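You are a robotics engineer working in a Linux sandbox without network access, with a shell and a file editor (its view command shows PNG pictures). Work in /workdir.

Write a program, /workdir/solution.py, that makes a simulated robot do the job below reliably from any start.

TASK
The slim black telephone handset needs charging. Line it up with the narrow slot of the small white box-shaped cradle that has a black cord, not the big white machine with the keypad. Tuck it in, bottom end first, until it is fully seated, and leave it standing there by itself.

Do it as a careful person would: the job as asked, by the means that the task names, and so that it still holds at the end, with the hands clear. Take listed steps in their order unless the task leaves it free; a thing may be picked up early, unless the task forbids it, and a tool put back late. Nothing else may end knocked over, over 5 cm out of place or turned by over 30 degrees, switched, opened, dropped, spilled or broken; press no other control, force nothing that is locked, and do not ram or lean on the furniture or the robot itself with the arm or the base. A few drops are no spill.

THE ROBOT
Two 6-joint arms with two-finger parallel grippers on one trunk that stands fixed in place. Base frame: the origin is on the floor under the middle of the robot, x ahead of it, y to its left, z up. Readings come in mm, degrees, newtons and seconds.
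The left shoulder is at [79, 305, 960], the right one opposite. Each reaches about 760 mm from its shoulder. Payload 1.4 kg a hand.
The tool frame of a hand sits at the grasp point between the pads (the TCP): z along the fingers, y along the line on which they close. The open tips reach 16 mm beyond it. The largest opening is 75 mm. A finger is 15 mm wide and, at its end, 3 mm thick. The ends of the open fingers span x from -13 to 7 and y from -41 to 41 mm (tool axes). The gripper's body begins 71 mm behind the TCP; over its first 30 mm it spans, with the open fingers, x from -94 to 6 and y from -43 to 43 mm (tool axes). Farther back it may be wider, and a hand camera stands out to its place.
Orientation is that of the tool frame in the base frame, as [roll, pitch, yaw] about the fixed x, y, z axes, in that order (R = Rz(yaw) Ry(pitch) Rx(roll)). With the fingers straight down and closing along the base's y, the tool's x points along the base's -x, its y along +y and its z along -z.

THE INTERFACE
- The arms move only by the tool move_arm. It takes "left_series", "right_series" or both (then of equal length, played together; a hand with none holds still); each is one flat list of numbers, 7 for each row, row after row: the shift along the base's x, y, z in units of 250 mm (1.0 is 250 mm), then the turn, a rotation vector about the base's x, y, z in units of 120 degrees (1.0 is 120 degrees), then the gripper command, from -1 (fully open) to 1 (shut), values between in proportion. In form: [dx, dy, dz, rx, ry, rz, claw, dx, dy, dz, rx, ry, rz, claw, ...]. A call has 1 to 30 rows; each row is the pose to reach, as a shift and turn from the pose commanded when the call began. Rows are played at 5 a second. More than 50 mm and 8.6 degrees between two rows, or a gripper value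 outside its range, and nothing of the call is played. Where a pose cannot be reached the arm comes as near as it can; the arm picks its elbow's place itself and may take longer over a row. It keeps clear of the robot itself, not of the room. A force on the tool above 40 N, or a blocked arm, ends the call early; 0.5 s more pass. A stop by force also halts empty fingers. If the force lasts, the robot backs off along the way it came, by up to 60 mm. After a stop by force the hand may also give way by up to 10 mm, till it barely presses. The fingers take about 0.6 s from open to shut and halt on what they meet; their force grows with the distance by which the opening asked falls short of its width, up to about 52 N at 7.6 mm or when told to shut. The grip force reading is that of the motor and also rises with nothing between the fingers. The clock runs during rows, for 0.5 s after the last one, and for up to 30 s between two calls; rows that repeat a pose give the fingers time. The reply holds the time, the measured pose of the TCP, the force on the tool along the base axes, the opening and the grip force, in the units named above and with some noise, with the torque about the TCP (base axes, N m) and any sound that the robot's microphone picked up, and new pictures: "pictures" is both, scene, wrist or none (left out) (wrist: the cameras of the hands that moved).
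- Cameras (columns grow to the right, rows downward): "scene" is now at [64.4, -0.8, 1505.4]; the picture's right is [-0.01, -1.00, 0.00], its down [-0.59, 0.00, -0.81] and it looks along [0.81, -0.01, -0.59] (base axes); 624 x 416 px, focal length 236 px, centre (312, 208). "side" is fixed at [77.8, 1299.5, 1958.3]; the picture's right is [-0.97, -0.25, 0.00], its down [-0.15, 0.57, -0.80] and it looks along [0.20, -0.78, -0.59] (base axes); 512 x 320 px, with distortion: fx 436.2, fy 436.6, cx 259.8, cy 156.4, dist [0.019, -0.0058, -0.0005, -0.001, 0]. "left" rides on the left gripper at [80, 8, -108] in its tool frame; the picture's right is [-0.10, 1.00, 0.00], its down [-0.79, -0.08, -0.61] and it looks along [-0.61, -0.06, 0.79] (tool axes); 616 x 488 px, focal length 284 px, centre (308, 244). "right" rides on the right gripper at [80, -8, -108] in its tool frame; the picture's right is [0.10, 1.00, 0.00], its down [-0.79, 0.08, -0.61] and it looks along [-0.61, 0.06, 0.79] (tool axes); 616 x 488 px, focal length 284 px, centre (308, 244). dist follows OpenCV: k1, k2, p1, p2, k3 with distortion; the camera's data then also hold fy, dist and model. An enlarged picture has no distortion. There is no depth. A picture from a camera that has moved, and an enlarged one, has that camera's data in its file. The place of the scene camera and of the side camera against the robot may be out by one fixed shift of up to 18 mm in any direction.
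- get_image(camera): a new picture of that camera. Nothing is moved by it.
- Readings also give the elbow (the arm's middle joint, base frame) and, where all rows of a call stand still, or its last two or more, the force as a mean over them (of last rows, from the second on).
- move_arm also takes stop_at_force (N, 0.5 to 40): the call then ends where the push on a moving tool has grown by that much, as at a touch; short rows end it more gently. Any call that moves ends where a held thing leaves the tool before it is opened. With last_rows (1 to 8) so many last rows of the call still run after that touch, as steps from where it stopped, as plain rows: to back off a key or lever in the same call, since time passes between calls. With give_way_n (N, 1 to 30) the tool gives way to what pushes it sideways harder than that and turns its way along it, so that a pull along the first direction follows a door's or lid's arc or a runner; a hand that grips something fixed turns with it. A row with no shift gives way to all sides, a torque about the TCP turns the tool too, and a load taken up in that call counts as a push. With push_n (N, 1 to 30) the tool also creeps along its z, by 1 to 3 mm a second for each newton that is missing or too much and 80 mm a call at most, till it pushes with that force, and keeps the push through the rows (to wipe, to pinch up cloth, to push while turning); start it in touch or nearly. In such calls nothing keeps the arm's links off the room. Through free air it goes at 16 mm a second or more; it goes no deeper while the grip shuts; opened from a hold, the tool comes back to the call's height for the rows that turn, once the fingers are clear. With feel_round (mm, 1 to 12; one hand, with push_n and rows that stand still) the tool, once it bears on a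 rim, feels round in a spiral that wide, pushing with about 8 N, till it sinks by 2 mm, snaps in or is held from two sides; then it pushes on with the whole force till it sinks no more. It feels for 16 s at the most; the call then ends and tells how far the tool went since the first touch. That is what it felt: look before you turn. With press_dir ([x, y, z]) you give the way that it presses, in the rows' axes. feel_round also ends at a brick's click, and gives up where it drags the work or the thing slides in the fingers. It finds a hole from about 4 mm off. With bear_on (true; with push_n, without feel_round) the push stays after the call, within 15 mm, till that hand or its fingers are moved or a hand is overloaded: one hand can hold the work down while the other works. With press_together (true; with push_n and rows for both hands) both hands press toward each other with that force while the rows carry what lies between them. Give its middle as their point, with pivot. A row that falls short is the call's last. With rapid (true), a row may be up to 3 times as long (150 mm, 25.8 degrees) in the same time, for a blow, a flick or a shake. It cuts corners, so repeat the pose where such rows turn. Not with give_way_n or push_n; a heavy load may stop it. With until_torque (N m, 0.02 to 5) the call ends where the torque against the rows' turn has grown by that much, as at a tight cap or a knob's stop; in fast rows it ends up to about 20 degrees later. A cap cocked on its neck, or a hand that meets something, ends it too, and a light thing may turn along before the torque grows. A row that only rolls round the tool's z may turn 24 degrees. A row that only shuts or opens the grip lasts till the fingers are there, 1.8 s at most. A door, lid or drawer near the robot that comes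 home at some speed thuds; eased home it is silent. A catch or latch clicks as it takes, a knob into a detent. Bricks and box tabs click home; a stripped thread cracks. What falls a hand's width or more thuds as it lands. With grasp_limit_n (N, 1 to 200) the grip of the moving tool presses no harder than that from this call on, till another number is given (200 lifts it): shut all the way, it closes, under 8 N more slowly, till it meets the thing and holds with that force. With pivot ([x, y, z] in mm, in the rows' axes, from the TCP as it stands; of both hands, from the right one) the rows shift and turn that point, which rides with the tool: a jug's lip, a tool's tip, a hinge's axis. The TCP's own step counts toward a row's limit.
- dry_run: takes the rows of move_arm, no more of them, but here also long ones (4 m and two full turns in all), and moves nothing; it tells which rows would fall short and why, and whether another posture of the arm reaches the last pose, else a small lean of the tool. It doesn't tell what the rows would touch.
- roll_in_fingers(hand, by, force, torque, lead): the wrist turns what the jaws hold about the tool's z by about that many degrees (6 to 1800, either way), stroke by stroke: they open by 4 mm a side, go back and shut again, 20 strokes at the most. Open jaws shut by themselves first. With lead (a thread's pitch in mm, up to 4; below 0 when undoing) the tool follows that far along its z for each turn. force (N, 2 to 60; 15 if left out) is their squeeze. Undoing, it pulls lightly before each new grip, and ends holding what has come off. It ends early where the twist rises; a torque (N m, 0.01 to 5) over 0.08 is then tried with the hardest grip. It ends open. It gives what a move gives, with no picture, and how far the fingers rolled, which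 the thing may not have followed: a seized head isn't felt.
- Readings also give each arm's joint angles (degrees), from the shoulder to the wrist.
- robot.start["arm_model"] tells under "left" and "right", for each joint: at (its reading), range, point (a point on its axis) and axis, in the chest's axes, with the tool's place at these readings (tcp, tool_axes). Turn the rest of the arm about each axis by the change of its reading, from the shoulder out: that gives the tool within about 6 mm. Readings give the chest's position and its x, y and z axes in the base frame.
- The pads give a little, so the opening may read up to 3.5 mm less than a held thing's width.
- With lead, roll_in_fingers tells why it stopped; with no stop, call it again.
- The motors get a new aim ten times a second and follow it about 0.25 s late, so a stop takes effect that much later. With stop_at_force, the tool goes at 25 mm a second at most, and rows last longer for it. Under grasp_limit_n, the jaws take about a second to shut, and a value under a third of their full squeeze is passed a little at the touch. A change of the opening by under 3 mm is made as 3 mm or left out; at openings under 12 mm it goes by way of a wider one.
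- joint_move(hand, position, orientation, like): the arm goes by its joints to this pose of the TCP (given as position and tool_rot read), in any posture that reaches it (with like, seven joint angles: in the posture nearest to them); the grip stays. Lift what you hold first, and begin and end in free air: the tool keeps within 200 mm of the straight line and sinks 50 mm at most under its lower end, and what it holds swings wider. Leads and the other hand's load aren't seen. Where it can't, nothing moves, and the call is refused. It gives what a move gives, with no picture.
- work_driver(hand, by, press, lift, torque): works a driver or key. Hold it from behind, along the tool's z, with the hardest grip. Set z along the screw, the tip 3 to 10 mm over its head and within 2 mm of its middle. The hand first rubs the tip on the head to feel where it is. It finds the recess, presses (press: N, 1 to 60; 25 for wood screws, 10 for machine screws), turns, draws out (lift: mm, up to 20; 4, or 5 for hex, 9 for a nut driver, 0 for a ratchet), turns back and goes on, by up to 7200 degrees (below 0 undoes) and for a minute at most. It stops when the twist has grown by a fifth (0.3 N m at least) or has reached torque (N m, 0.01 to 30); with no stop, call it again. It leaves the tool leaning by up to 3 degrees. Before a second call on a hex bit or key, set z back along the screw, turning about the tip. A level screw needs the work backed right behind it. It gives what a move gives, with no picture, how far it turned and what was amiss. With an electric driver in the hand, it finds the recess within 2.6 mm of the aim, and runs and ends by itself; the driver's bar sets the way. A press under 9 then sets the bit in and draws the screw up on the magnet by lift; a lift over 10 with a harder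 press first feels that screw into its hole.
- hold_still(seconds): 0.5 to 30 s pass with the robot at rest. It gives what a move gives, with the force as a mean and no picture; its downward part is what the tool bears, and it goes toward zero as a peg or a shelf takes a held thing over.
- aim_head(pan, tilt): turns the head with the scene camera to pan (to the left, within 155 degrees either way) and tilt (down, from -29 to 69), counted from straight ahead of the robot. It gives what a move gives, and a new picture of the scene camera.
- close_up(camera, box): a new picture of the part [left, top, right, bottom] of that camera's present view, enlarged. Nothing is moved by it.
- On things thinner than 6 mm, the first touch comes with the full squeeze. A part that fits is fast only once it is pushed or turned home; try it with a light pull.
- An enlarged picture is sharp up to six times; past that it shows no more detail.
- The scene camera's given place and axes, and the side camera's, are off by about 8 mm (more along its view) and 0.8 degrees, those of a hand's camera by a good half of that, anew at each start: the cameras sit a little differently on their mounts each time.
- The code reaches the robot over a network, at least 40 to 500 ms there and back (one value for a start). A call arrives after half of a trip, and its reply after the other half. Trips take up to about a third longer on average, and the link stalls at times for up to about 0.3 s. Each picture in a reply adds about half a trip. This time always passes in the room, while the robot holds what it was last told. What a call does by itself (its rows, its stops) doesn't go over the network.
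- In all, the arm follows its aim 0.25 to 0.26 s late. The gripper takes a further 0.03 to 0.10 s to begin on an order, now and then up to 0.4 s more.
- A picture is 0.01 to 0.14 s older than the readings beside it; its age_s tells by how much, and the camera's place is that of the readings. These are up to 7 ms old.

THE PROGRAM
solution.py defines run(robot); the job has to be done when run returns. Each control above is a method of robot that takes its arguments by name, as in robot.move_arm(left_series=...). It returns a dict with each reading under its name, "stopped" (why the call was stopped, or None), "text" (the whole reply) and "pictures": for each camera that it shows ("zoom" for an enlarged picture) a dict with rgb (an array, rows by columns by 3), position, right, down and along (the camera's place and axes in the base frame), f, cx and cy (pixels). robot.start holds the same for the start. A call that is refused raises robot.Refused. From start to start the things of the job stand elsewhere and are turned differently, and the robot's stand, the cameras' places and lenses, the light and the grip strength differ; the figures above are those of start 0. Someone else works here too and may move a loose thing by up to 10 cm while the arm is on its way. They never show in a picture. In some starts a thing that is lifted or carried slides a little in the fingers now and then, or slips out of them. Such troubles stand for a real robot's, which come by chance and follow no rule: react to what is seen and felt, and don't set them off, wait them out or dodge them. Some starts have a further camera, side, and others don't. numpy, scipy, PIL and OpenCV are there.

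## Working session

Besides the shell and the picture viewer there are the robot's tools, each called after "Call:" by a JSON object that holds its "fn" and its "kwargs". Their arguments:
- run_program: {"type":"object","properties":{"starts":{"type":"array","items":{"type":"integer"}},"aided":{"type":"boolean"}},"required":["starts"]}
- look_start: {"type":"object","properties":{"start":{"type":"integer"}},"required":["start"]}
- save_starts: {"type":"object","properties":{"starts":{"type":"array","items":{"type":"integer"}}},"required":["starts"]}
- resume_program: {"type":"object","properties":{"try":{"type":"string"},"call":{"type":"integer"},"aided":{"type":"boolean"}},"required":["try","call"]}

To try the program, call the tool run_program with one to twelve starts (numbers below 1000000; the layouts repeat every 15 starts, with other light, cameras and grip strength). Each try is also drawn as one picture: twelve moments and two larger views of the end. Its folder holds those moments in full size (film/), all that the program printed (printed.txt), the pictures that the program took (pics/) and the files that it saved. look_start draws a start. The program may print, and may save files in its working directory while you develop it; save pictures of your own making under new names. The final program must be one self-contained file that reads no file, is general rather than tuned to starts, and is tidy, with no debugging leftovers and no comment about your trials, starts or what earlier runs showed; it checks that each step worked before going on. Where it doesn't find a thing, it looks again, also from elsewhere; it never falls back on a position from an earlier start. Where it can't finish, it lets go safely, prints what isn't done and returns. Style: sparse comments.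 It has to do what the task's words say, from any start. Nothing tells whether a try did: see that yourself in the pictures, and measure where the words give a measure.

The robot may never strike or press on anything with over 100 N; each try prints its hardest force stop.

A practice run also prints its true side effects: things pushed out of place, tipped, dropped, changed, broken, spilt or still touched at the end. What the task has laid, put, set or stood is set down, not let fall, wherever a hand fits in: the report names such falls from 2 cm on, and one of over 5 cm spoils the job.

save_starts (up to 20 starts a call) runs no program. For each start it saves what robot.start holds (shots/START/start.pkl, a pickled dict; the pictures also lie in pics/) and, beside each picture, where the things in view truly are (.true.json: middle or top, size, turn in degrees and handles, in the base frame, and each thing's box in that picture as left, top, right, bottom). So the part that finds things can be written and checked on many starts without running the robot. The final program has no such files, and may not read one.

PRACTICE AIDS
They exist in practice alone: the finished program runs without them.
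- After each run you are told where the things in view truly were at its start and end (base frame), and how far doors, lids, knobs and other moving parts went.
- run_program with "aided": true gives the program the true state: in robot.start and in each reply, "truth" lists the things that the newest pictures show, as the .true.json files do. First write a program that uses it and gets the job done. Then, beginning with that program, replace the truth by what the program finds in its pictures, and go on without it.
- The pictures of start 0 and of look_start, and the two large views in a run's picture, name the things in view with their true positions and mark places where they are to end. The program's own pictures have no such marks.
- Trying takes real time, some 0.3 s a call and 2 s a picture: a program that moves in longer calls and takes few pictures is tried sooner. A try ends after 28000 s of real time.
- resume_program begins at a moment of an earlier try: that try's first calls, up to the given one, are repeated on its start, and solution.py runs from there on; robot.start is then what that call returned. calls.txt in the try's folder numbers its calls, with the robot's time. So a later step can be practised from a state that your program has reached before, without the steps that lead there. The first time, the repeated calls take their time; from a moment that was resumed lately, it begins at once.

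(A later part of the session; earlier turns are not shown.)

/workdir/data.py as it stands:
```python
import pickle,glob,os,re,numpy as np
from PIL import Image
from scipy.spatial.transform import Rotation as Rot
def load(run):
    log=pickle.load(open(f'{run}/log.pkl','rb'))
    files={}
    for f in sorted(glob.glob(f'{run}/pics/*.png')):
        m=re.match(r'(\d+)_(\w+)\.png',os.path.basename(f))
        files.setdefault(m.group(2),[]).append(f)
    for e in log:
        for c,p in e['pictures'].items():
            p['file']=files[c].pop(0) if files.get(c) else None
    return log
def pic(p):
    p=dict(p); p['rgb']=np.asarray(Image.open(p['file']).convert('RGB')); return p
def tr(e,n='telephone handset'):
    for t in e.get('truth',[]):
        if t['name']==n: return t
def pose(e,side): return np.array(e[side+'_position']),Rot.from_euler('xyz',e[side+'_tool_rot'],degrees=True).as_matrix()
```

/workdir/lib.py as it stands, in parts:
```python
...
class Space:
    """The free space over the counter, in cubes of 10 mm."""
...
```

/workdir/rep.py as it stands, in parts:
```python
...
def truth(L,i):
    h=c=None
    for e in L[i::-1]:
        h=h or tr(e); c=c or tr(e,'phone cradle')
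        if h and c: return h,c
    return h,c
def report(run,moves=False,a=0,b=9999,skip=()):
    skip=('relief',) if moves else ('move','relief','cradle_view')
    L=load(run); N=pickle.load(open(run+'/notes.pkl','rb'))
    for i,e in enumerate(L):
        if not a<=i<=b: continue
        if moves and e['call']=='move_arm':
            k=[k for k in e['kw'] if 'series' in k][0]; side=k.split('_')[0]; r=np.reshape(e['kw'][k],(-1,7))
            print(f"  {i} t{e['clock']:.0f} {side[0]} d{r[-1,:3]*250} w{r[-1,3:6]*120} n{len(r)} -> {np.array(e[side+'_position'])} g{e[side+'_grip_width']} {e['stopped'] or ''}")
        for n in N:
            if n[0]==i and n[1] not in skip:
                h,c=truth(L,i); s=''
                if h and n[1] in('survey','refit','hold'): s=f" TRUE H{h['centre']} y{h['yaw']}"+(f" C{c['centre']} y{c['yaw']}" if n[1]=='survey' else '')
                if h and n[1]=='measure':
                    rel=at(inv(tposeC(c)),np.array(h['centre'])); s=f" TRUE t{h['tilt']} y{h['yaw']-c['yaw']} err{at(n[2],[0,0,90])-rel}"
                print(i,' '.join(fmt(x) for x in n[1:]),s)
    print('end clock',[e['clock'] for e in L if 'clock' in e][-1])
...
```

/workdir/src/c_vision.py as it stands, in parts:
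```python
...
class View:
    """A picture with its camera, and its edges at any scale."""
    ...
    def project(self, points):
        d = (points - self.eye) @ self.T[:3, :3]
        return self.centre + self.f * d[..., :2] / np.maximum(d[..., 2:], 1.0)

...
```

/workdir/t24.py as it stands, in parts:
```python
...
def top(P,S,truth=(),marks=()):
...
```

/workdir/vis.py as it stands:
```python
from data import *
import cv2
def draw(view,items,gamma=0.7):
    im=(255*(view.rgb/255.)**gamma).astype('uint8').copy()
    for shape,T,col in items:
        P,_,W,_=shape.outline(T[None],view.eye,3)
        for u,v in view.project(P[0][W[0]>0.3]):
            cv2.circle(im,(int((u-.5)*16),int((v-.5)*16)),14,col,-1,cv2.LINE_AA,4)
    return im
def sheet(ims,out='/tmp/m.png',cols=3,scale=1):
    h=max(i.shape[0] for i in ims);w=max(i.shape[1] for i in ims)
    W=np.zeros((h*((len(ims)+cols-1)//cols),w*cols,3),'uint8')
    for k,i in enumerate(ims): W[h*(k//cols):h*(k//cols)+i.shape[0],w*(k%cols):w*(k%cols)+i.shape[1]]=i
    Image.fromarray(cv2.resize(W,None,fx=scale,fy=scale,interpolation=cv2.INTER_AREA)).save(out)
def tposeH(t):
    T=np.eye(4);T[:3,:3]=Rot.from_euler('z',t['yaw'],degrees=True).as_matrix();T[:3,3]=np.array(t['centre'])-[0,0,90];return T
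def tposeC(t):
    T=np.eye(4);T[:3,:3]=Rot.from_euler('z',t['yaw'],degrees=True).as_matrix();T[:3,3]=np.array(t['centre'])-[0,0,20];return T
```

Call:
{"fn": "run_program", "kwargs": {"starts": [100,101,102,103,104,105,106,107,108,109,110,111], "aided": true}}

```text
start 100: the program ran to its end; ended at 109 s after 69 calls; force stops 0; side effects: none; picture: runs/015_start100/film.png
truly, at the start (base frame, mm): telephone handset middle [621.0, 70.0, 1005.0], turned 52.0 degrees; phone cradle slot top [600.0, -210.0, 926.0], turned 90.0 degrees; amber tumbler middle [435.0, 180.0, 965.0], turned -2.0 degrees; tissue box middle [530.0, 400.0, 1005.0], turned -88.0 degrees; trail mix pouch middle [530.0, 210.0, 1000.0], turned -35.0 degrees; phone cradle middle [600.0, -210.0, 935.0], turned 0.0 degrees; candy dish cover middle [440.0, 0.0, 945.0], turned -2.0 degrees; phone cradle cord middle [705.0, -284.0, 839.0]; end cupboard left door middle [409.0, 340.0, 493.0], turned to 0.0 degrees (shut 0.0, open 100.0); glasses case middle [700.0, 170.0, 926.0], turned -80.0 degrees; glasses case lid middle [700.0, 170.0, 952.0], turned to -0.0 degrees (shut 0.0, open 105.0); recipe box middle [560.0, 640.0, 943.0], turned -90.0 degrees; recipe box lid middle [559.0, 640.0, 984.0], turned to -0.0 degrees (shut 0.0, open 105.0)
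truly, at the end (base frame, mm): telephone handset middle [604.0, -211.0, 1017.0], turned 1.0 degrees; phone cradle slot top [600.0, -210.0, 926.0], turned 90.0 degrees; tissue box middle [530.0, 400.0, 1005.0], turned -88.0 degrees; trail mix pouch middle [530.0, 210.0, 1000.0], turned -35.0 degrees; amber tumbler middle [435.0, 180.0, 965.0], turned -2.0 degrees; recipe box lid middle [559.0, 640.0, 984.0], turned to -0.0 degrees (shut 0.0, open 105.0); phone cradle middle [600.0, -210.0, 935.0], turned 0.0 degrees; cork coaster middle [435.0, 680.0, 919.0], turned 9.0 degrees; recipe box middle [560.0, 640.0, 943.0], turned -90.0 degrees; stud finder middle [740.0, 370.0, 1000.0], turned -60.0 degrees; card index box lid middle [710.0, 600.0, 1062.0], turned to -0.0 degrees (shut 0.0, open 105.0)
truly, parts that move: end cupboard left door turns from 0 (shut) to 100 (open) degrees: 0 at the start, 0 to 0 on the way, 0 at the end; glasses case lid turns from 0 (shut) to 105 (open) degrees: -0 at the start, -0 to -0 on the way, -0 at the end; recipe box lid turns from 0 (shut) to 105 (open) degrees: -0 at the start, -0 to -0 on the way, -0 at the end; card index box lid turns from 0 (shut) to 105 (open) degrees: -0 at the start, -0 to -0 on the way, -0 at the end
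The handset stands in its cradle.

start 101: the program ran to its end; ended at 179 s after 102 calls; force stops 0; side effects: none; picture: runs/015_start101/film.png
truly, at the start (base frame, mm): telephone handset middle [593.0, 154.0, 1005.0], turned 135.0 degrees; phone cradle slot top [550.0, -110.0, 926.0], turned 90.0 degrees; phone cradle middle [550.0, -110.0, 935.0], turned 0.0 degrees; amber tumbler middle [385.0, 280.0, 965.0], turned -2.0 degrees; tissue box middle [480.0, 500.0, 1005.0], turned -88.0 degrees; phone cradle cord middle [655.0, -184.0, 839.0]; trail mix pouch middle [480.0, 310.0, 1000.0], turned -35.0 degrees; phone cradle plug middle [650.0, -162.0, 800.0], turned 0.0 degrees; dog treat bag middle [630.0, -290.0, 615.0], turned -20.0 degrees; cork coaster middle [385.0, 780.0, 919.0], turned 9.0 degrees; recipe box lid middle [509.0, 740.0, 984.0], turned to -0.0 degrees (shut 0.0, open 105.0); recipe box middle [510.0, 740.0, 943.0], turned -90.0 degrees; candy dish cover middle [390.0, 100.0, 945.0], turned -2.0 degrees
truly, at the end (base frame, mm): telephone handset middle [554.0, -112.0, 1017.0], turned 179.0 degrees; phone cradle slot top [550.0, -110.0, 926.0], turned 90.0 degrees; trail mix pouch middle [480.0, 310.0, 1000.0], turned -35.0 degrees; amber tumbler middle [385.0, 280.0, 965.0], turned -2.0 degrees; tissue box middle [480.0, 500.0, 1005.0], turned -88.0 degrees; candy dish cover middle [390.0, 100.0, 945.0], turned -2.0 degrees; glasses case lid middle [650.0, 270.0, 952.0], turned to -0.0 degrees (shut 0.0, open 105.0); stud finder middle [690.0, 470.0, 1000.0], turned -60.0 degrees; glasses case middle [650.0, 270.0, 926.0], turned -80.0 degrees; phone cradle middle [550.0, -110.0, 935.0], turned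 0.0 degrees
truly, parts that move: recipe box lid turns from 0 (shut) to 105 (open) degrees: -0 at the start, -0 to -0 on the way, -0 at the end; card index box lid turns from 0 (shut) to 105 (open) degrees: -0 at the start, -0 to -0 on the way, -0 at the end; glasses case lid turns from 0 (shut) to 105 (open) degrees: -0 at the start, -0 to -0 on the way, -0 at the end
The handset stands in its cradle.

start 102: the program ran to its end; ended at 120 s after 67 calls; force stops 0; side effects: none; picture: runs/015_start102/film.png
truly, at the start (base frame, mm): telephone handset middle [437.0, -73.0, 1005.0], turned 78.0 degrees; phone cradle slot top [550.0, -110.0, 926.0], turned 90.0 degrees; phone cradle middle [550.0, -110.0, 935.0], turned 0.0 degrees; amber tumbler middle [385.0, 280.0, 965.0], turned -2.0 degrees; tissue box middle [480.0, 500.0, 1005.0], turned -88.0 degrees; phone cradle cord middle [655.0, -184.0, 839.0]; trail mix pouch middle [480.0, 310.0, 1000.0], turned -35.0 degrees; dog treat bag middle [630.0, -290.0, 615.0], turned -20.0 degrees; cork coaster middle [385.0, 780.0, 919.0], turned 9.0 degrees; recipe box lid middle [509.0, 740.0, 984.0], turned to -0.0 degrees (shut 0.0, open 105.0); recipe box middle [510.0, 740.0, 943.0], turned -90.0 degrees; candy dish cover middle [390.0, 100.0, 945.0], turned -2.0 degrees
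truly, at the end (base frame, mm): telephone handset middle [553.0, -112.0, 1017.0], turned 1.0 degrees; phone cradle slot top [550.0, -110.0, 926.0], turned 90.0 degrees; trail mix pouch middle [480.0, 310.0, 1000.0], turned -35.0 degrees; amber tumbler middle [385.0, 280.0, 965.0], turned -2.0 degrees; tissue box middle [480.0, 500.0, 1005.0], turned -88.0 degrees; candy dish cover middle [390.0, 100.0, 945.0], turned -2.0 degrees; glasses case lid middle [650.0, 270.0, 952.0], turned to -0.0 degrees (shut 0.0, open 105.0); stud finder middle [690.0, 470.0, 1000.0], turned -60.0 degrees; phone cradle middle [550.0, -110.0, 935.0], turned 0.0 degrees; glasses case middle [650.0, 270.0, 926.0], turned -80.0 degrees
truly, parts that move: recipe box lid turns from 0 (shut) to 105 (open) degrees: -0 at the start, -0 to -0 on the way, -0 at the end; card index box lid turns from 0 (shut) to 105 (open) degrees: -0 at the start, -0 to -0 on the way, -0 at the end; glasses case lid turns from 0 (shut) to 105 (open) degrees: -0 at the start, -0 to -0 on the way, -0 at the end; blind vane turns from -15 (shut) to 60 (open) degrees: 0 at the start, 0 to 0 on the way, 0 at the end
The handset stands in its cradle.

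start 103: the program ran to its end; ended at 110 s after 66 calls; force stops 0; side effects: none; picture: runs/015_start103/film.png
truly, at the start (base frame, mm): telephone handset middle [582.0, 76.0, 1005.0], turned -137.0 degrees; phone cradle slot top [550.0, -160.0, 926.0], turned 90.0 degrees; phone cradle middle [550.0, -160.0, 935.0], turned 0.0 degrees; tissue box middle [480.0, 450.0, 1005.0], turned -88.0 degrees; phone cradle cord middle [655.0, -234.0, 839.0]; phone cradle plug middle [650.0, -212.0, 800.0], turned 0.0 degrees; amber tumbler middle [385.0, 230.0, 965.0], turned -2.0 degrees; trail mix pouch middle [480.0, 260.0, 1000.0], turned -35.0 degrees; cork coaster middle [385.0, 730.0, 919.0], turned 9.0 degrees; candy dish cover middle [390.0, 50.0, 945.0], turned -2.0 degrees; recipe box lid middle [509.0, 690.0, 984.0], turned to -0.0 degrees (shut 0.0, open 105.0); dog treat bag middle [630.0, -340.0, 615.0], turned -20.0 degrees; recipe box middle [510.0, 690.0, 943.0], turned -90.0 degrees
truly, at the end (base frame, mm): telephone handset middle [554.0, -161.0, 1017.0], turned 180.0 degrees; phone cradle slot top [550.0, -160.0, 926.0], turned 90.0 degrees; trail mix pouch middle [480.0, 260.0, 1000.0], turned -35.0 degrees; tissue box middle [480.0, 450.0, 1005.0], turned -88.0 degrees; amber tumbler middle [385.0, 230.0, 965.0], turned -2.0 degrees; stud finder middle [690.0, 420.0, 1000.0], turned -60.0 degrees; phone cradle middle [550.0, -160.0, 935.0], turned 0.0 degrees; recipe box lid middle [509.0, 690.0, 984.0], turned to -0.0 degrees (shut 0.0, open 105.0); candy dish cover middle [390.0, 50.0, 945.0], turned -2.0 degrees; glasses case lid middle [650.0, 220.0, 952.0], turned to -0.0 degrees (shut 0.0, open 105.0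); recipe box middle [510.0, 690.0, 943.0], turned -90.0 degrees; card index box lid middle [660.0, 650.0, 1062.0], turned to -0.0 degrees (shut 0.0, open 105.0)
truly, parts that move: recipe box lid turns from 0 (shut) to 105 (open) degrees: -0 at the start, -0 to -0 on the way, -0 at the end; card index box lid turns from 0 (shut) to 105 (open) degrees: -0 at the start, -0 to -0 on the way, -0 at the end; glasses case lid turns from 0 (shut) to 105 (open) degrees: -0 at the start, -0 to -0 on the way, -0 at the end
The handset stands in its cradle.

start 104: the program crashed; ended at 27 s after 15 calls; force stops 0; side effects: none; picture: runs/015_start104/film.png
truly, at the start (base frame, mm): telephone handset middle [589.0, 85.0, 1005.0], turned 33.0 degrees; phone cradle slot top [550.0, -160.0, 926.0], turned 90.0 degrees; phone cradle middle [550.0, -160.0, 935.0], turned 0.0 degrees; tissue box middle [480.0, 450.0, 1005.0], turned -88.0 degrees; phone cradle cord middle [655.0, -234.0, 839.0]; amber tumbler middle [385.0, 230.0, 965.0], turned -2.0 degrees; phone cradle plug middle [650.0, -212.0, 800.0], turned 0.0 degrees; trail mix pouch middle [480.0, 260.0, 1000.0], turned -35.0 degrees; cork coaster middle [385.0, 730.0, 919.0], turned 9.0 degrees; candy dish cover middle [390.0, 50.0, 945.0], turned -2.0 degrees; dog treat bag middle [630.0, -340.0, 615.0], turned -20.0 degrees; recipe box lid middle [509.0, 690.0, 984.0], turned to -0.0 degrees (shut 0.0, open 105.0); recipe box middle [510.0, 690.0, 943.0], turned -90.0 degrees
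truly, at the end (base frame, mm): telephone handset middle [589.0, 85.0, 1005.0], turned 33.0 degrees; phone cradle slot top [550.0, -160.0, 926.0], turned 90.0 degrees; trail mix pouch middle [480.0, 260.0, 1000.0], turned -35.0 degrees; tissue box middle [480.0, 450.0, 1005.0], turned -88.0 degrees; amber tumbler middle [385.0, 230.0, 965.0], turned -2.0 degrees; stud finder middle [690.0, 420.0, 1000.0], turned -60.0 degrees; recipe box lid middle [509.0, 690.0, 984.0], turned to -0.0 degrees (shut 0.0, open 105.0); candy dish cover middle [390.0, 50.0, 945.0], turned -2.0 degrees; glasses case lid middle [650.0, 220.0, 952.0], turned to -0.0 degrees (shut 0.0, open 105.0); phone cradle middle [550.0, -160.0, 935.0], turned 0.0 degrees; glasses case middle [650.0, 220.0, 926.0], turned -80.0 degrees; recipe box middle [510.0, 690.0, 943.0], turned -90.0 degrees; card index box lid middle [660.0, 650.0, 1062.0], turned to -0.0 degrees (shut 0.0, open 105.0); cork coaster middle [385.0, 730.0, 919.0], turned 9.0 degrees
truly, parts that move: recipe box lid turns from 0 (shut) to 105 (open) degrees: -0 at the start, -0 to -0 on the way, -0 at the end; card index box lid turns from 0 (shut) to 105 (open) degrees: -0 at the start, -0 to -0 on the way, -0 at the end; glasses case lid turns from 0 (shut) to 105 (open) degrees: -0 at the start, -0 to -0 on the way, -0 at the end
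Traceback (most recent call last):
  File "solution.py", line 994, in run
    try: _run(spy)
         ~~~~^^^^^
  File "solution.py", line 951, in run
    halfway = job.plan()
  File "solution.py", line 698, in plan
    goals = np.concatenate([shifted(yawed(np.arange(0, 360, 15)), spot) for spot in self.space.spots()])
ValueError: need at least one array to concatenate

start 105: the program ran to its end; ended at 117 s after 64 calls; force stops 0; side effects: none; picture: runs/015_start105/film.png
truly, at the start (base frame, mm): telephone handset middle [527.0, -73.0, 1005.0], turned -137.0 degrees; phone cradle slot top [600.0, -160.0, 926.0], turned 90.0 degrees; amber tumbler middle [435.0, 230.0, 965.0], turned -2.0 degrees; phone cradle middle [600.0, -160.0, 935.0], turned 0.0 degrees; tissue box middle [530.0, 450.0, 1005.0], turned -88.0 degrees; trail mix pouch middle [530.0, 260.0, 1000.0], turned -35.0 degrees; phone cradle cord middle [705.0, -234.0, 839.0]; phone cradle plug middle [700.0, -212.0, 800.0], turned 0.0 degrees; candy dish cover middle [440.0, 50.0, 945.0], turned -2.0 degrees; dog treat bag middle [680.0, -340.0, 615.0], turned -20.0 degrees; end cupboard left door middle [409.0, 390.0, 493.0], turned to 0.0 degrees (shut 0.0, open 100.0); recipe box middle [560.0, 690.0, 943.0], turned -90.0 degrees; recipe box lid middle [559.0, 690.0, 984.0], turned to -0.0 degrees (shut 0.0, open 105.0); glasses case middle [700.0, 220.0, 926.0], turned -80.0 degrees; glasses case lid middle [700.0, 220.0, 952.0], turned to -0.0 degrees (shut 0.0, open 105.0)
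truly, at the end (base frame, mm): telephone handset middle [604.0, -161.0, 1017.0], turned 179.0 degrees; phone cradle slot top [600.0, -160.0, 926.0], turned 90.0 degrees; trail mix pouch middle [530.0, 260.0, 1000.0], turned -35.0 degrees; amber tumbler middle [435.0, 230.0, 965.0], turned -2.0 degrees; tissue box middle [530.0, 450.0, 1005.0], turned -88.0 degrees; candy dish cover middle [440.0, 50.0, 945.0], turned -2.0 degrees; phone cradle middle [600.0, -160.0, 935.0], turned 0.0 degrees; recipe box lid middle [559.0, 690.0, 984.0], turned to -0.0 degrees (shut 0.0, open 105.0); stud finder middle [740.0, 420.0, 1000.0], turned -60.0 degrees
truly, parts that move: end cupboard left door turns from 0 (shut) to 100 (open) degrees: 0 at the start, 0 to 0 on the way, 0 at the end; recipe box lid turns from 0 (shut) to 105 (open) degrees: -0 at the start, -0 to -0 on the way, -0 at the end; glasses case lid turns from 0 (shut) to 105 (open) degrees: -0 at the start, -0 to -0 on the way, -0 at the end; blind vane turns from -15 (shut) to 60 (open) degrees: 0 at the start, 0 to 0 on the way, 0 at the end
The handset stands in its cradle.

start 106: the program ran to its end; ended at 175 s after 102 calls; force stops 0; side effects: none; picture: runs/015_start106/film.png
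truly, at the start (base frame, mm): telephone handset middle [582.0, -81.0, 1005.0], turned -49.0 degrees; phone cradle slot top [559.0, -149.0, 926.0], turned 45.0 degrees; phone cradle cord middle [581.0, -275.0, 839.0]; phone cradle plug middle [593.0, -256.0, 800.0], turned -45.0 degrees; phone cradle middle [559.0, -149.0, 935.0], turned -45.0 degrees; candy dish cover middle [594.0, 113.0, 945.0], turned -47.0 degrees; dog treat bag middle [488.0, -332.0, 615.0], turned -65.0 degrees; amber tumbler middle [718.0, 244.0, 965.0], turned -47.0 degrees; blind vane middle [549.0, -599.0, 982.0], turned to 0.0 degrees (shut -15.0, open 60.0); blind vane middle [515.0, -633.0, 982.0], turned to 0.0 degrees (shut -15.0, open 60.0); blind vane middle [482.0, -667.0, 982.0], turned to 0.0 degrees (shut -15.0, open 60.0); blind vane middle [448.0, -701.0, 982.0], turned to 0.0 degrees (shut -15.0, open 60.0); answering machine middle [817.0, -336.0, 957.0], turned -135.0 degrees; trail mix pouch middle [806.0, 198.0, 1000.0], turned -80.0 degrees; blind vane middle [414.0, -735.0, 982.0], turned to 0.0 degrees (shut -15.0, open 60.0)
truly, at the end (base frame, mm): telephone handset middle [559.0, -147.0, 1017.0], turned -46.0 degrees; phone cradle slot top [558.0, -148.0, 926.0], turned 45.0 degrees; blind vane middle [549.0, -599.0, 982.0], turned to 0.0 degrees (shut -15.0, open 60.0); blind vane middle [515.0, -633.0, 982.0], turned to 0.0 degrees (shut -15.0, open 60.0); blind vane middle [482.0, -667.0, 982.0], turned to 0.0 degrees (shut -15.0, open 60.0); blind vane middle [448.0, -701.0, 982.0], turned to 0.0 degrees (shut -15.0, open 60.0); phone cradle middle [558.0, -148.0, 935.0], turned -45.0 degrees; phone cradle cord middle [581.0, -275.0, 839.0]
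truly, parts that move: blind vane turns from -15 (shut) to 60 (open) degrees: 0 at the start, 0 to 0 on the way, 0 at the end; blind vane turns from -15 (shut) to 60 (open) degrees: 0 at the start, 0 to 0 on the way, 0 at the end; blind vane turns from -15 (shut) to 60 (open) degrees: 0 at the start, 0 to 0 on the way, 0 at the end; blind vane turns from -15 (shut) to 60 (open) degrees: 0 at the start, 0 to 0 on the way, 0 at the end; blind vane turns from -15 (shut) to 60 (open) degrees: 0 at the start, 0 to 0 on the way, 0 at the end; blind vane turns from -15 (shut) to 60 (open) degrees: 0 at the start, 0 to 0 on the way, 0 at the end; glasses case lid turns from 0 (shut) to 105 (open) degrees: -0 at the start, -0 to -0 on the way, -0 at the end
The handset stands in its cradle.

start 107: the program ran to its end; ended at 141 s after 90 calls; force stops 0; side effects: none; picture: runs/015_start107/film.png
truly, at the start (base frame, mm): telephone handset middle [621.0, 118.0, 1005.0], turned -22.0 degrees; phone cradle slot top [550.0, -60.0, 926.0], turned 90.0 degrees; amber tumbler middle [385.0, 330.0, 965.0], turned -2.0 degrees; trail mix pouch middle [480.0, 360.0, 1000.0], turned -35.0 degrees; tissue box middle [480.0, 550.0, 1005.0], turned -88.0 degrees; phone cradle middle [550.0, -60.0, 935.0], turned 0.0 degrees; phone cradle cord middle [655.0, -134.0, 839.0]; phone cradle plug middle [650.0, -112.0, 800.0], turned 0.0 degrees; candy dish cover middle [390.0, 150.0, 945.0], turned -2.0 degrees; dog treat bag middle [630.0, -240.0, 615.0], turned -20.0 degrees; cork coaster middle [385.0, 830.0, 919.0], turned 9.0 degrees; recipe box lid middle [509.0, 790.0, 984.0], turned to -0.0 degrees (shut 0.0, open 105.0); glasses case lid middle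 [650.0, 320.0, 952.0], turned to -0.0 degrees (shut 0.0, open 105.0); recipe box middle [510.0, 790.0, 943.0], turned -90.0 degrees; glasses case middle [650.0, 320.0, 926.0], turned -80.0 degrees
truly, at the end (base frame, mm): telephone handset middle [551.0, -61.0, 1017.0], turned 0.0 degrees; phone cradle slot top [550.0, -60.0, 926.0], turned 90.0 degrees; trail mix pouch middle [480.0, 360.0, 1000.0], turned -35.0 degrees; amber tumbler middle [385.0, 330.0, 965.0], turned -2.0 degrees; tissue box middle [480.0, 550.0, 1005.0], turned -88.0 degrees; candy dish cover middle [390.0, 150.0, 945.0], turned -2.0 degrees; glasses case lid middle [650.0, 320.0, 952.0], turned to -0.0 degrees (shut 0.0, open 105.0); glasses case middle [650.0, 320.0, 926.0], turned -80.0 degrees; stud finder middle [690.0, 520.0, 1000.0], turned -60.0 degrees
truly, parts that move: recipe box lid turns from 0 (shut) to 105 (open) degrees: -0 at the start, -0 to -0 on the way, -0 at the end; glasses case lid turns from 0 (shut) to 105 (open) degrees: -0 at the start, -0 to -0 on the way, -0 at the end; blind vane turns from -15 (shut) to 60 (open) degrees: 0 at the start, 0 to 0 on the way, 0 at the end; blind vane turns from -15 (shut) to 60 (open) degrees: 0 at the start, 0 to 0 on the way, 0 at the end; blind vane turns from -15 (shut) to 60 (open) degrees: 0 at the start, 0 to 0 on the way, 0 at the end
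Setback: the handset slipped out of the fingers.
The handset stands in its cradle.

start 108: the program ran to its end; ended at 198 s after 113 calls; force stops 0; side effects: none; picture: runs/015_start108/film.png
truly, at the start (base frame, mm): telephone handset middle [635.0, -12.0, 1005.0], turned -104.0 degrees; phone cradle slot top [550.0, -210.0, 926.0], turned 90.0 degrees; tissue box middle [480.0, 400.0, 1005.0], turned -88.0 degrees; phone cradle middle [550.0, -210.0, 935.0], turned 0.0 degrees; cork coaster middle [385.0, 680.0, 919.0], turned 9.0 degrees; phone cradle cord middle [655.0, -284.0, 839.0]; recipe box lid middle [509.0, 640.0, 984.0], turned to -0.0 degrees (shut 0.0, open 105.0); amber tumbler middle [385.0, 180.0, 965.0], turned -2.0 degrees; recipe box middle [510.0, 640.0, 943.0], turned -90.0 degrees; trail mix pouch middle [480.0, 210.0, 1000.0], turned -35.0 degrees; dog treat bag middle [630.0, -390.0, 615.0], turned -20.0 degrees; candy dish cover middle [390.0, 0.0, 945.0], turned -2.0 degrees; card index box lid middle [660.0, 600.0, 1062.0], turned to -0.0 degrees (shut 0.0, open 105.0)
truly, at the end (base frame, mm): telephone handset middle [554.0, -212.0, 1017.0], turned 180.0 degrees; phone cradle slot top [550.0, -210.0, 926.0], turned 90.0 degrees; tissue box middle [480.0, 400.0, 1005.0], turned -88.0 degrees; trail mix pouch middle [480.0, 210.0, 1000.0], turned -35.0 degrees; amber tumbler middle [385.0, 180.0, 965.0], turned -2.0 degrees; phone cradle middle [550.0, -210.0, 935.0], turned 0.0 degrees; recipe box lid middle [509.0, 640.0, 984.0], turned to -0.0 degrees (shut 0.0, open 105.0); stud finder middle [690.0, 370.0, 1000.0], turned -60.0 degrees; recipe box middle [510.0, 640.0, 943.0], turned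 -90.0 degrees; card index box lid middle [660.0, 600.0, 1062.0], turned to -0.0 degrees (shut 0.0, open 105.0); cork coaster middle [385.0, 680.0, 919.0], turned 9.0 degrees
truly, parts that move: recipe box lid turns from 0 (shut) to 105 (open) degrees: -0 at the start, -0 to -0 on the way, -0 at the end; card index box lid turns from 0 (shut) to 105 (open) degrees: -0 at the start, -0 to -0 on the way, -0 at the end; glasses case lid turns from 0 (shut) to 105 (open) degrees: -0 at the start, -0 to -0 on the way, -0 at the end
The handset stands in its cradle.

start 109: the program ran to its end; ended at 131 s after 75 calls; force stops 0; side effects: none; picture: runs/015_start109/film.png
truly, at the start (base frame, mm): telephone handset middle [558.0, -18.0, 1005.0], turned -141.0 degrees; phone cradle slot top [550.0, -160.0, 926.0], turned 90.0 degrees; phone cradle middle [550.0, -160.0, 935.0], turned 0.0 degrees; tissue box middle [480.0, 450.0, 1005.0], turned -88.0 degrees; phone cradle cord middle [655.0, -234.0, 839.0]; phone cradle plug middle [650.0, -212.0, 800.0], turned 0.0 degrees; amber tumbler middle [385.0, 230.0, 965.0], turned -2.0 degrees; trail mix pouch middle [480.0, 260.0, 1000.0], turned -35.0 degrees; cork coaster middle [385.0, 730.0, 919.0], turned 9.0 degrees; candy dish cover middle [390.0, 50.0, 945.0], turned -2.0 degrees; recipe box lid middle [509.0, 690.0, 984.0], turned to -0.0 degrees (shut 0.0, open 105.0); dog treat bag middle [630.0, -340.0, 615.0], turned -20.0 degrees; recipe box middle [510.0, 690.0, 943.0], turned -90.0 degrees
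truly, at the end (base frame, mm): telephone handset middle [554.0, -162.0, 1017.0], turned 180.0 degrees; phone cradle slot top [551.0, -160.0, 926.0], turned 90.0 degrees; trail mix pouch middle [480.0, 260.0, 1000.0], turned -35.0 degrees; tissue box middle [480.0, 450.0, 1005.0], turned -88.0 degrees; amber tumbler middle [385.0, 230.0, 965.0], turned -2.0 degrees; phone cradle middle [551.0, -160.0, 935.0], turned 0.0 degrees; stud finder middle [690.0, 420.0, 1000.0], turned -60.0 degrees; recipe box lid middle [509.0, 690.0, 984.0], turned to -0.0 degrees (shut 0.0, open 105.0); candy dish cover middle [390.0, 50.0, 945.0], turned -2.0 degrees; glasses case lid middle [650.0, 220.0, 952.0], turned to -0.0 degrees (shut 0.0, open 105.0); recipe box middle [510.0, 690.0, 943.0], turned -90.0 degrees; card index box lid middle [660.0, 650.0, 1062.0], turned to -0.0 degrees (shut 0.0, open 105.0); glasses case middle [650.0, 220.0, 926.0], turned -80.0 degrees
truly, parts that move: recipe box lid turns from 0 (shut) to 105 (open) degrees: -0 at the start, -0 to -0 on the way, -0 at the end; card index box lid turns from 0 (shut) to 105 (open) degrees: -0 at the start, -0 to -0 on the way, -0 at the end; glasses case lid turns from 0 (shut) to 105 (open) degrees: -0 at the start, -0 to -0 on the way, -0 at the end
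Setback: no arm can take the handset to the cradle.
The handset stands in its cradle.

start 110: the program ran to its end; ended at 113 s after 72 calls; force stops 0; side effects: none; picture: runs/015_start110/film.png
truly, at the start (base frame, mm): telephone handset middle [698.0, -158.0, 1005.0], turned 179.0 degrees; phone cradle slot top [600.0, -210.0, 926.0], turned 90.0 degrees; amber tumbler middle [435.0, 180.0, 965.0], turned -2.0 degrees; tissue box middle [530.0, 400.0, 1005.0], turned -88.0 degrees; trail mix pouch middle [530.0, 210.0, 1000.0], turned -35.0 degrees; phone cradle middle [600.0, -210.0, 935.0], turned 0.0 degrees; candy dish cover middle [440.0, 0.0, 945.0], turned -2.0 degrees; phone cradle cord middle [705.0, -284.0, 839.0]; end cupboard left door middle [409.0, 340.0, 493.0], turned to 0.0 degrees (shut 0.0, open 100.0); glasses case middle [700.0, 170.0, 926.0], turned -80.0 degrees; glasses case lid middle [700.0, 170.0, 952.0], turned to -0.0 degrees (shut 0.0, open 105.0)
truly, at the end (base frame, mm): telephone handset middle [604.0, -211.0, 1017.0], turned 180.0 degrees; phone cradle slot top [600.0, -210.0, 926.0], turned 90.0 degrees; tissue box middle [530.0, 400.0, 1005.0], turned -88.0 degrees; trail mix pouch middle [530.0, 210.0, 1000.0], turned -35.0 degrees; amber tumbler middle [435.0, 180.0, 965.0], turned -2.0 degrees; phone cradle middle [600.0, -210.0, 935.0], turned 0.0 degrees; recipe box lid middle [559.0, 640.0, 984.0], turned to -0.0 degrees (shut 0.0, open 105.0); cork coaster middle [435.0, 680.0, 919.0], turned 9.0 degrees; recipe box middle [560.0, 640.0, 943.0], turned -90.0 degrees; stud finder middle [740.0, 370.0, 1000.0], turned -60.0 degrees
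truly, parts that move: end cupboard left door turns from 0 (shut) to 100 (open) degrees: 0 at the start, 0 to 0 on the way, 0 at the end; glasses case lid turns from 0 (shut) to 105 (open) degrees: -0 at the start, -0 to -0 on the way, -0 at the end; recipe box lid turns from 0 (shut) to 105 (open) degrees: -0 at the start, -0 to -0 on the way, -0 at the end
The handset stands in its cradle.

start 111: the program ran to its end; ended at 115 s after 66 calls; force stops 0; side effects: none; picture: runs/015_start111/film.png
truly, at the start (base frame, mm): telephone handset middle [547.0, -15.0, 1005.0], turned 40.0 degrees; phone cradle slot top [550.0, -160.0, 926.0], turned 90.0 degrees; phone cradle middle [550.0, -160.0, 935.0], turned 0.0 degrees; tissue box middle [480.0, 450.0, 1005.0], turned -88.0 degrees; phone cradle cord middle [655.0, -234.0, 839.0]; phone cradle plug middle [650.0, -212.0, 800.0], turned 0.0 degrees; amber tumbler middle [385.0, 230.0, 965.0], turned -2.0 degrees; trail mix pouch middle [480.0, 260.0, 1000.0], turned -35.0 degrees; cork coaster middle [385.0, 730.0, 919.0], turned 9.0 degrees; candy dish cover middle [390.0, 50.0, 945.0], turned -2.0 degrees; recipe box lid middle [509.0, 690.0, 984.0], turned to -0.0 degrees (shut 0.0, open 105.0); dog treat bag middle [630.0, -340.0, 615.0], turned -20.0 degrees; recipe box middle [510.0, 690.0, 943.0], turned -90.0 degrees
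truly, at the end (base frame, mm): telephone handset middle [554.0, -162.0, 1017.0], turned -1.0 degrees; phone cradle slot top [550.0, -160.0, 926.0], turned 90.0 degrees; trail mix pouch middle [480.0, 260.0, 1000.0], turned -35.0 degrees; tissue box middle [480.0, 450.0, 1005.0], turned -88.0 degrees; amber tumbler middle [385.0, 230.0, 965.0], turned -2.0 degrees; phone cradle middle [550.0, -160.0, 935.0], turned 0.0 degrees; stud finder middle [690.0, 420.0, 1000.0], turned -60.0 degrees; recipe box lid middle [509.0, 690.0, 984.0], turned to -0.0 degrees (shut 0.0, open 105.0); candy dish cover middle [390.0, 50.0, 945.0], turned -2.0 degrees; glasses case lid middle [650.0, 220.0, 952.0], turned to -0.0 degrees (shut 0.0, open 105.0); recipe box middle [510.0, 690.0, 943.0], turned -90.0 degrees; card index box lid middle [660.0, 650.0, 1062.0], turned to -0.0 degrees (shut 0.0, open 105.0); glasses case middle [650.0, 220.0, 926.0], turned -80.0 degrees
truly, parts that move: recipe box lid turns from 0 (shut) to 105 (open) degrees: -0 at the start, -0 to -0 on the way, -0 at the end; card index box lid turns from 0 (shut) to 105 (open) degrees: -0 at the start, -0 to -0 on the way, -0 at the end; glasses case lid turns from 0 (shut) to 105 (open) degrees: -0 at the start, -0 to -0 on the way, -0 at the end; blind vane turns from -15 (shut) to 60 (open) degrees: 0 at the start, 0 to 0 on the way, 0 at the end
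The handset stands in its cradle.
```

```bash
cd /workdir && cat t24.py; for s in 104 109 108 106 101; do echo == $s; python3 rep.py runs/015_start$s | grep -E "survey|plan|setback|measure|depth|hold" | cut -c1-170; done
```

```text
from rep import *
import time
def top(P,S,truth=(),marks=()):
    im=np.zeros((330,520,3),'uint8'); Q=P[np.argsort(P[:,2])]; Q=Q[Q[:,2]>COUNTER-15]
    i=((900-Q[:,0])/2).astype(int); j=((600-Q[:,1])/2).astype(int); ok=(i>=0)&(i<330)&(j>=0)&(j<520)
    im[i[ok],j[ok]]=cv2.applyColorMap(np.clip((Q[ok,2]-COUNTER)*1.1+25,0,255).astype('uint8')[:,None],cv2.COLORMAP_TURBO)[:,0,::-1]
    f=lambda p:(int((600-p[1])/2),int((900-p[0])/2))
    for t in truth:
        if t.get('centre',[0,0,0])[2]>915: cv2.circle(im,f(t['centre']),3,(255,255,255),-1)
    for p in S.spots(): cv2.circle(im,f(p),2,(0,0,0),-1)
    for p in marks: cv2.circle(im,f(p),max(1,int(p[3]/2)),(255,0,255),1)
    return im
if __name__=='__main__':
    ims=[]; lib.note=lambda *a: print(' '.join(fmt(x) for x in a))
    for r in ('013_start56','013_start52','013_start45','013_start2'):
        L=load('runs/'+r); a,b=[View(pic(L[i]['pictures']['zoom'])) for i in (2,6)]
        class R: start=L[0]
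        job=Job(R); job.handset=tposeH(tr(L[0])); job.cradle=tposeC(tr(L[0],'phone cradle'))
        t=time.time(); P=relief(a,b,905,[(HANDSET,shifted(job.handset,-10*UP),18)]); job.space=Space(P); t1=time.time(); job.plan(); print(t1-t,time.time()-t1)
        ims.append(top(P,job.space,L[0]['truth'],job.hand.skeleton(job.grasp_pose()[None])[0]))
    sheet(ims,cols=2,scale=1.3)
== 104
15 survey <573.6 79.7 915.0 y32 t0.0,0.0> <533.1 -165.4 915.0 y-1 t0.0,0.0>  TRUE H[589.0, 85.0, 1005.0] y33.0 C[550.0, -160.0, 935.0] y0.0
== 109
15 survey <551.8 -22.9 915.0 y-142 t0.0,0.0> <546.7 -166.1 915.0 y0 t0.0,0.0>  TRUE H[558.0, -18.0, 1005.0] y-141.0 C[550.0, -160.0, 935.0] y0.0
15 setback no arm can take the handset to the cradle 
23 survey <552.2 -23.1 915.0 y-141 t0.0,0.0> <547.1 -166.2 915.0 y1 t0.0,0.0>  TRUE H[558.0, -18.0, 1005.0] y-141.0 C[550.0, -160.0, 935.0] y0.0
23 plan right True <547.1 -166.2 927.0 y-179 t0.0,0.0> 180 30 7.96 
36 hold <560.4 -18.6 1015.7 y-142 t0.7,-3.1> 0.93 1.00 -0.52  TRUE H[561.0, -17.0, 1090.0] y-141.0
50 measure <1.8 -7.7 64.0 y-179 t0.0,0.8> <1.2 -0.2 63.8 y-0 t-0.1,0.1> [0.99 1.00]  TRUE t1 y-180.0 err[  5.  -13.7  -1. ]
55 measure <0.4 -2.7 61.7 y180 t0.3,0.3> <-0.3 -0.6 61.3 y0 t-0.2,-0.2> [1.00 1.00]  TRUE t1 y180.0 err[-1.1 -4.2 -0.3]
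66 depth <-3.0 -1.6 11.4 y0 t-0.2,1.2> 
73 measure <-3.7 1.7 12.9 y-1 t0.2,0.3> <-3.0 -1.6 11.4 y0 t-0.2,1.2> [0.95 0.86]  TRUE t0 y180.0 err[-6.2  3.4  0.9]
== 108
15 survey <634.1 -29.0 915.0 y-105 t0.0,0.0> <551.5 -227.6 915.0 y179 t0.0,0.0>  TRUE H[635.0, -12.0, 1005.0] y-104.0 C[550.0, -210.0, 935.0] y0.0
15 plan left False <555.0 -95.0 915.0 y-150 t0.0,0.0> 90 12 19.40 
28 hold <642.2 -19.7 1005.8 y-105 t0.5,0.3> 0.98 0.92 1.19  TRUE H[637.0, -15.0, 1092.0] y-104.0
55 survey <557.8 -104.4 915.0 y-150 t0.0,0.0> <550.9 -227.3 915.0 y-1 t0.0,0.0>  TRUE H[554.0, -88.0, 1005.0] y-149.0 C[550.0, -210.0, 935.0] y0.0
55 plan right True <550.9 -227.3 927.0 y179 t0.0,0.0> 180 30 25.00 
73 hold <555.5 -90.6 1009.1 y28 t-5.9,2.6> 0.94 0.92 -1.79  TRUE H[555.0, -87.0, 1086.0] y-150.0
88 measure <1.8 -13.4 60.9 y180 t-1.4,-0.8> <-1.2 -1.9 61.0 y-0 t-0.3,0.1> [0.93 0.99]  TRUE t1 y179.0 err[  0.6 -22.3  -0.1]
93 measure <1.2 -0.0 61.3 y-180 t0.3,0.2> <1.3 0.0 61.3 y0 t-0.0,-0.1> [1.00 0.97]  TRUE t0 y180.0 err[ 1.6  0.5 -0.7]
104 depth <-3.6 0.7 10.7 y0 t0.0,1.3> 
111 measure <-2.9 1.9 13.1 y-2 t0.0,0.0> <-3.6 0.7 10.7 y0 t0.0,1.3> [0.93 0.85]  TRUE t0 y180.0 err[-6.9  3.8  1.1]
== 106
16 survey <589.9 -79.7 915.0 y-48 t0.0,0.0> <567.9 -147.8 915.0 y135 t0.0,0.0>  TRUE H[582.0, -81.0, 1005.0] y-49.0 C[559.0, -149.0, 935.0] y-45.0
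16 plan right False <505.0 -45.0 915.0 y-30 t0.0,0.0> 90 30 8.09 
29 hold <576.9 -75.0 997.9 y-50 t-1.2,-0.0> 0.96 0.75 -0.87  TRUE H[582.0, -77.0, 1083.0] y-48.0
51 survey <516.4 -45.1 915.0 y-30 t0.0,0.0> <567.6 -147.6 915.0 y135 t0.0,0.0>  TRUE H[510.0, -45.0, 1005.0] y-30.0 C[559.0, -149.0, 935.0] y-45.0
51 plan right True <567.6 -147.6 927.0 y-45 t0.0,0.0> 0 12 8.14 
64 hold <513.9 -41.9 1001.4 y-30 t-1.3,0.4> 0.91 0.99 -4.20  TRUE H[511.0, -43.0, 1086.0] y-28.0
76 measure <4.9 -6.4 58.5 y2 t-2.1,-0.8> <1.0 0.7 61.3 y-0 t0.3,-0.1> [1.00 1.00]  TRUE t2 y1.0 err[ 5.7 -2.3 -2.6]
81 measure <-1.5 -0.9 62.9 y-0 t-0.3,0.4> <-0.7 -1.3 61.1 y0 t-0.3,0.2> [1.00 1.00]  TRUE t1 y-1.0 err[ 3.4 -0.4 -2.1]
92 depth <3.0 0.1 10.3 y-0 t0.4,-0.9> 
99 measure <3.5 0.3 11.7 y-0 t0.3,0.2> <3.0 0.1 10.3 y-0 t0.4,-0.9> [0.96 0.96]  TRUE t0 y-1.0 err[ 3.8 -1.7 -0.3]
== 101
13 survey <593.3 154.3 915.0 y136 t0.0,0.0> <554.9 -107.8 915.0 y0 t0.0,0.0>  TRUE H[593.0, 154.0, 1005.0] y135.0 C[550.0, -110.0, 935.0] y0.0
13 plan right False <555.0 55.0 915.0 y135 t0.0,0.0> 270 0 9.70 
28 hold <613.7 149.0 1005.1 y135 t0.3,-1.5> 0.93 1.00 5.98  TRUE H[596.0, 154.0, 1092.0] y135.0
49 survey <541.1 58.9 915.0 y138 t0.0,0.0> <554.4 -107.8 915.0 y0 t0.0,0.0>  TRUE H[544.0, 58.0, 1005.0] y135.0 C[550.0, -110.0, 935.0] y0.0
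49 plan left True <554.4 -107.8 927.0 y-180 t0.0,0.0> 180 0 15.36 
63 hold <548.3 54.6 993.7 y-41 t-0.9,-1.4> 0.97 0.99 8.78  TRUE H[545.0, 57.0, 1088.0] y138.0
76 measure <5.7 6.6 58.6 y1 t-1.9,-0.7> <-0.5 0.0 57.1 y0 t-0.4,-0.3> [0.99 1.00]  TRUE t2 y-180.0 err[ 9.6 19.5 -0.4]
81 measure <3.7 0.4 59.3 y1 t-1.4,0.1> <1.6 -1.6 59.5 y0 t-0.8,-0.4> [0.99 0.99]  TRUE t1 y179.0 err[ 6.8  4.5 -0.7]
92 depth <-2.9 3.0 10.5 y-0 t0.9,1.0> 
99 measure <-3.7 2.0 10.9 y-1 t0.4,-0.3> <-2.9 3.0 10.5 y-0 t0.9,1.0> [0.96 0.95]  TRUE t0 y179.0 err[-8.1  3.4 -1.1]
```

```bash
cd /workdir && cat > t26.py <<'E'
from t24 import *
ims=[]
for r in sys.argv[1:]:
    L=load('runs/'+r); N=pickle.load(open('runs/'+r+'/notes.pkl','rb'))
    n=[n for n in N if n[1]=='relief'][0]; P=n[2].astype(float)
    im=top(P,Space(P),L[0]['truth']); cv2.putText(im,r,(5,20),0,.6,(255,255,255),2); ims.append(im)
sheet(ims,cols=3,scale=.95)
E
python3 t26.py 015_start104 015_start109 015_start108 015_start106 015_start101 015_start103
```

```text
(no output)
```

View /tmp/m.png

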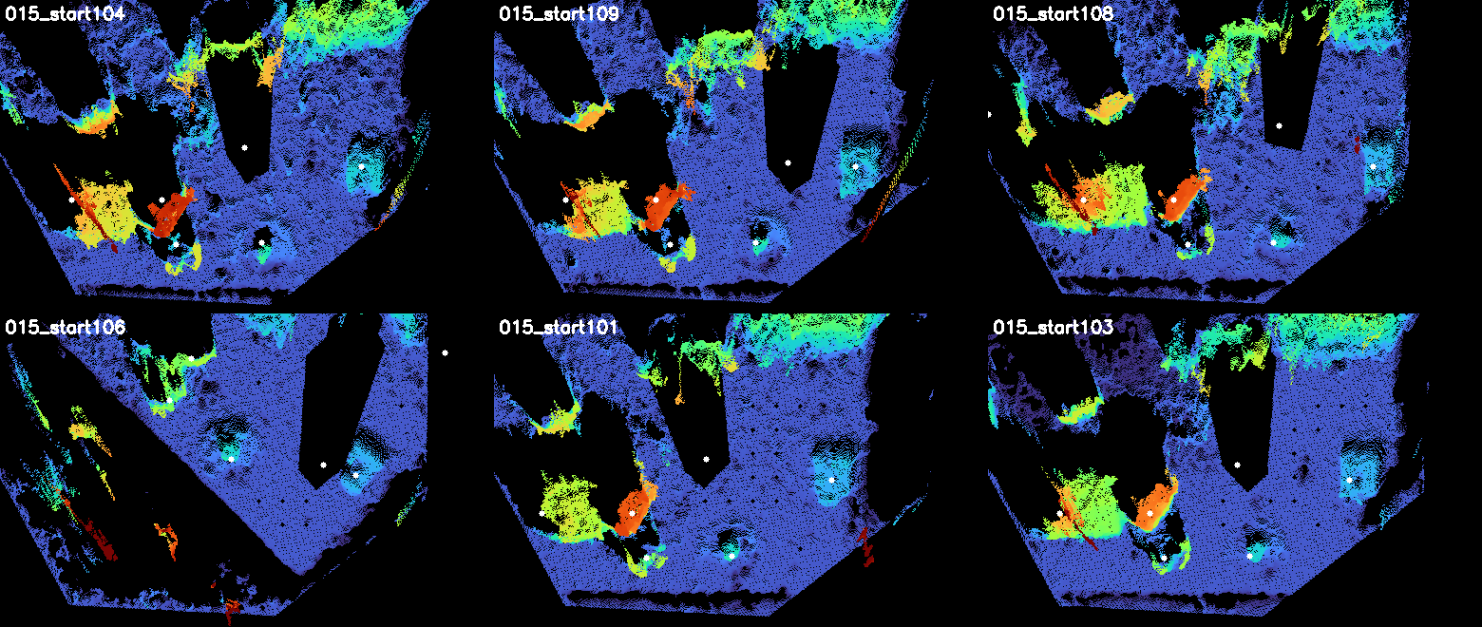

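```bash
cd /workdir && cat vis.py | head -40; python3 - <<'E'
from rep import *
for r in ('010_start45','014_start71','014_start67'):
    L=load('runs/'+r); print(r,[(i,e['call'][:5]) for i,e in enumerate(L) if e['pictures']][-14:])
E
grep -n "def tpose" -A8 vis.py data.py | head -40
```

```text
from data import *
import cv2
def draw(view,items,gamma=0.7):
    im=(255*(view.rgb/255.)**gamma).astype('uint8').copy()
    for shape,T,col in items:
        P,_,W,_=shape.outline(T[None],view.eye,3)
        for u,v in view.project(P[0][W[0]>0.3]):
            cv2.circle(im,(int((u-.5)*16),int((v-.5)*16)),14,col,-1,cv2.LINE_AA,4)
    return im
def sheet(ims,out='/tmp/m.png',cols=3,scale=1):
    h=max(i.shape[0] for i in ims);w=max(i.shape[1] for i in ims)
    W=np.zeros((h*((len(ims)+cols-1)//cols),w*cols,3),'uint8')
    for k,i in enumerate(ims): W[h*(k//cols):h*(k//cols)+i.shape[0],w*(k%cols):w*(k%cols)+i.shape[1]]=i
    Image.fromarray(cv2.resize(W,None,fx=scale,fy=scale,interpolation=cv2.INTER_AREA)).save(out)
def tposeH(t):
    T=np.eye(4);T[:3,:3]=Rot.from_euler('z',t['yaw'],degrees=True).as_matrix();T[:3,3]=np.array(t['centre'])-[0,0,90];return T
def tposeC(t):
    T=np.eye(4);T[:3,:3]=Rot.from_euler('z',t['yaw'],degrees=True).as_matrix();T[:3,3]=np.array(t['centre'])-[0,0,20];return T
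010_start45 [(29, 'close'), (30, 'close'), (31, 'aim_h'), (32, 'close'), (33, 'close'), (34, 'close'), (35, 'close'), (36, 'close'), (37, 'aim_h'), (38, 'close'), (39, 'close'), (40, 'close'), (41, 'close'), (42, 'close')]
014_start71 [(53, 'close'), (54, 'close'), (55, 'aim_h'), (56, 'close'), (57, 'close'), (58, 'close'), (59, 'close'), (60, 'close'), (61, 'aim_h'), (62, 'close'), (63, 'close'), (64, 'close'), (65, 'close'), (66, 'close')]
014_start67 [(94, 'close'), (95, 'close'), (96, 'aim_h'), (97, 'close'), (98, 'close'), (99, 'close'), (100, 'close'), (101, 'close'), (102, 'aim_h'), (103, 'close'), (104, 'close'), (105, 'close'), (106, 'close'), (107, 'close')]
vis.py:15:def tposeH(t):
vis.py-16-    T=np.eye(4);T[:3,:3]=Rot.from_euler('z',t['yaw'],degrees=True).as_matrix();T[:3,3]=np.array(t['centre'])-[0,0,90];return T
vis.py:17:def tposeC(t):
vis.py-18-    T=np.eye(4);T[:3,:3]=Rot.from_euler('z',t['yaw'],degrees=True).as_matrix();T[:3,3]=np.array(t['centre'])-[0,0,20];return T
```

```bash
cd /workdir && python3 - <<'E'
from rep import *
ims=[]
for r,i in (('010_start45',(32,33)),('014_start71',(57,)),('014_start67',(98,))):
    L=load('runs/'+r)
    for k in i:
        h,c=truth(L,k); print(h)
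        v=View(pic(L[k]['pictures']['zoom'])); im=(255*(v.rgb/255.)**.6).astype('uint8').copy()
        u,w=v.project(np.array(h['centre'])); cv2.circle(im,(int(u),int(w)),3,(0,255,0),-1); ims.append(im)
sheet(ims,cols=2,scale=1)
E
```

```text
{'name': 'telephone handset', 'centre': [652.0, -78.0, 929.0], 'size': [50.0, 28.0, 180.0], 'yaw': -149.0, 'tilt': 90, 'foot_top_z': [915.0, 943.0]}
{'name': 'telephone handset', 'centre': [652.0, -78.0, 929.0], 'size': [50.0, 28.0, 180.0], 'yaw': -149.0, 'tilt': 90, 'foot_top_z': [915.0, 943.0]}
{'name': 'telephone handset', 'centre': [569.0, 279.0, 929.0], 'size': [50.0, 28.0, 180.0], 'yaw': 167.0, 'tilt': 90, 'foot_top_z': [915.0, 943.0]}
{'name': 'telephone handset', 'centre': [624.0, 229.0, 961.0], 'size': [50.0, 28.0, 180.0], 'yaw': 126.0, 'tilt': 70, 'foot_top_z': [915.0, 1007.0]}
```

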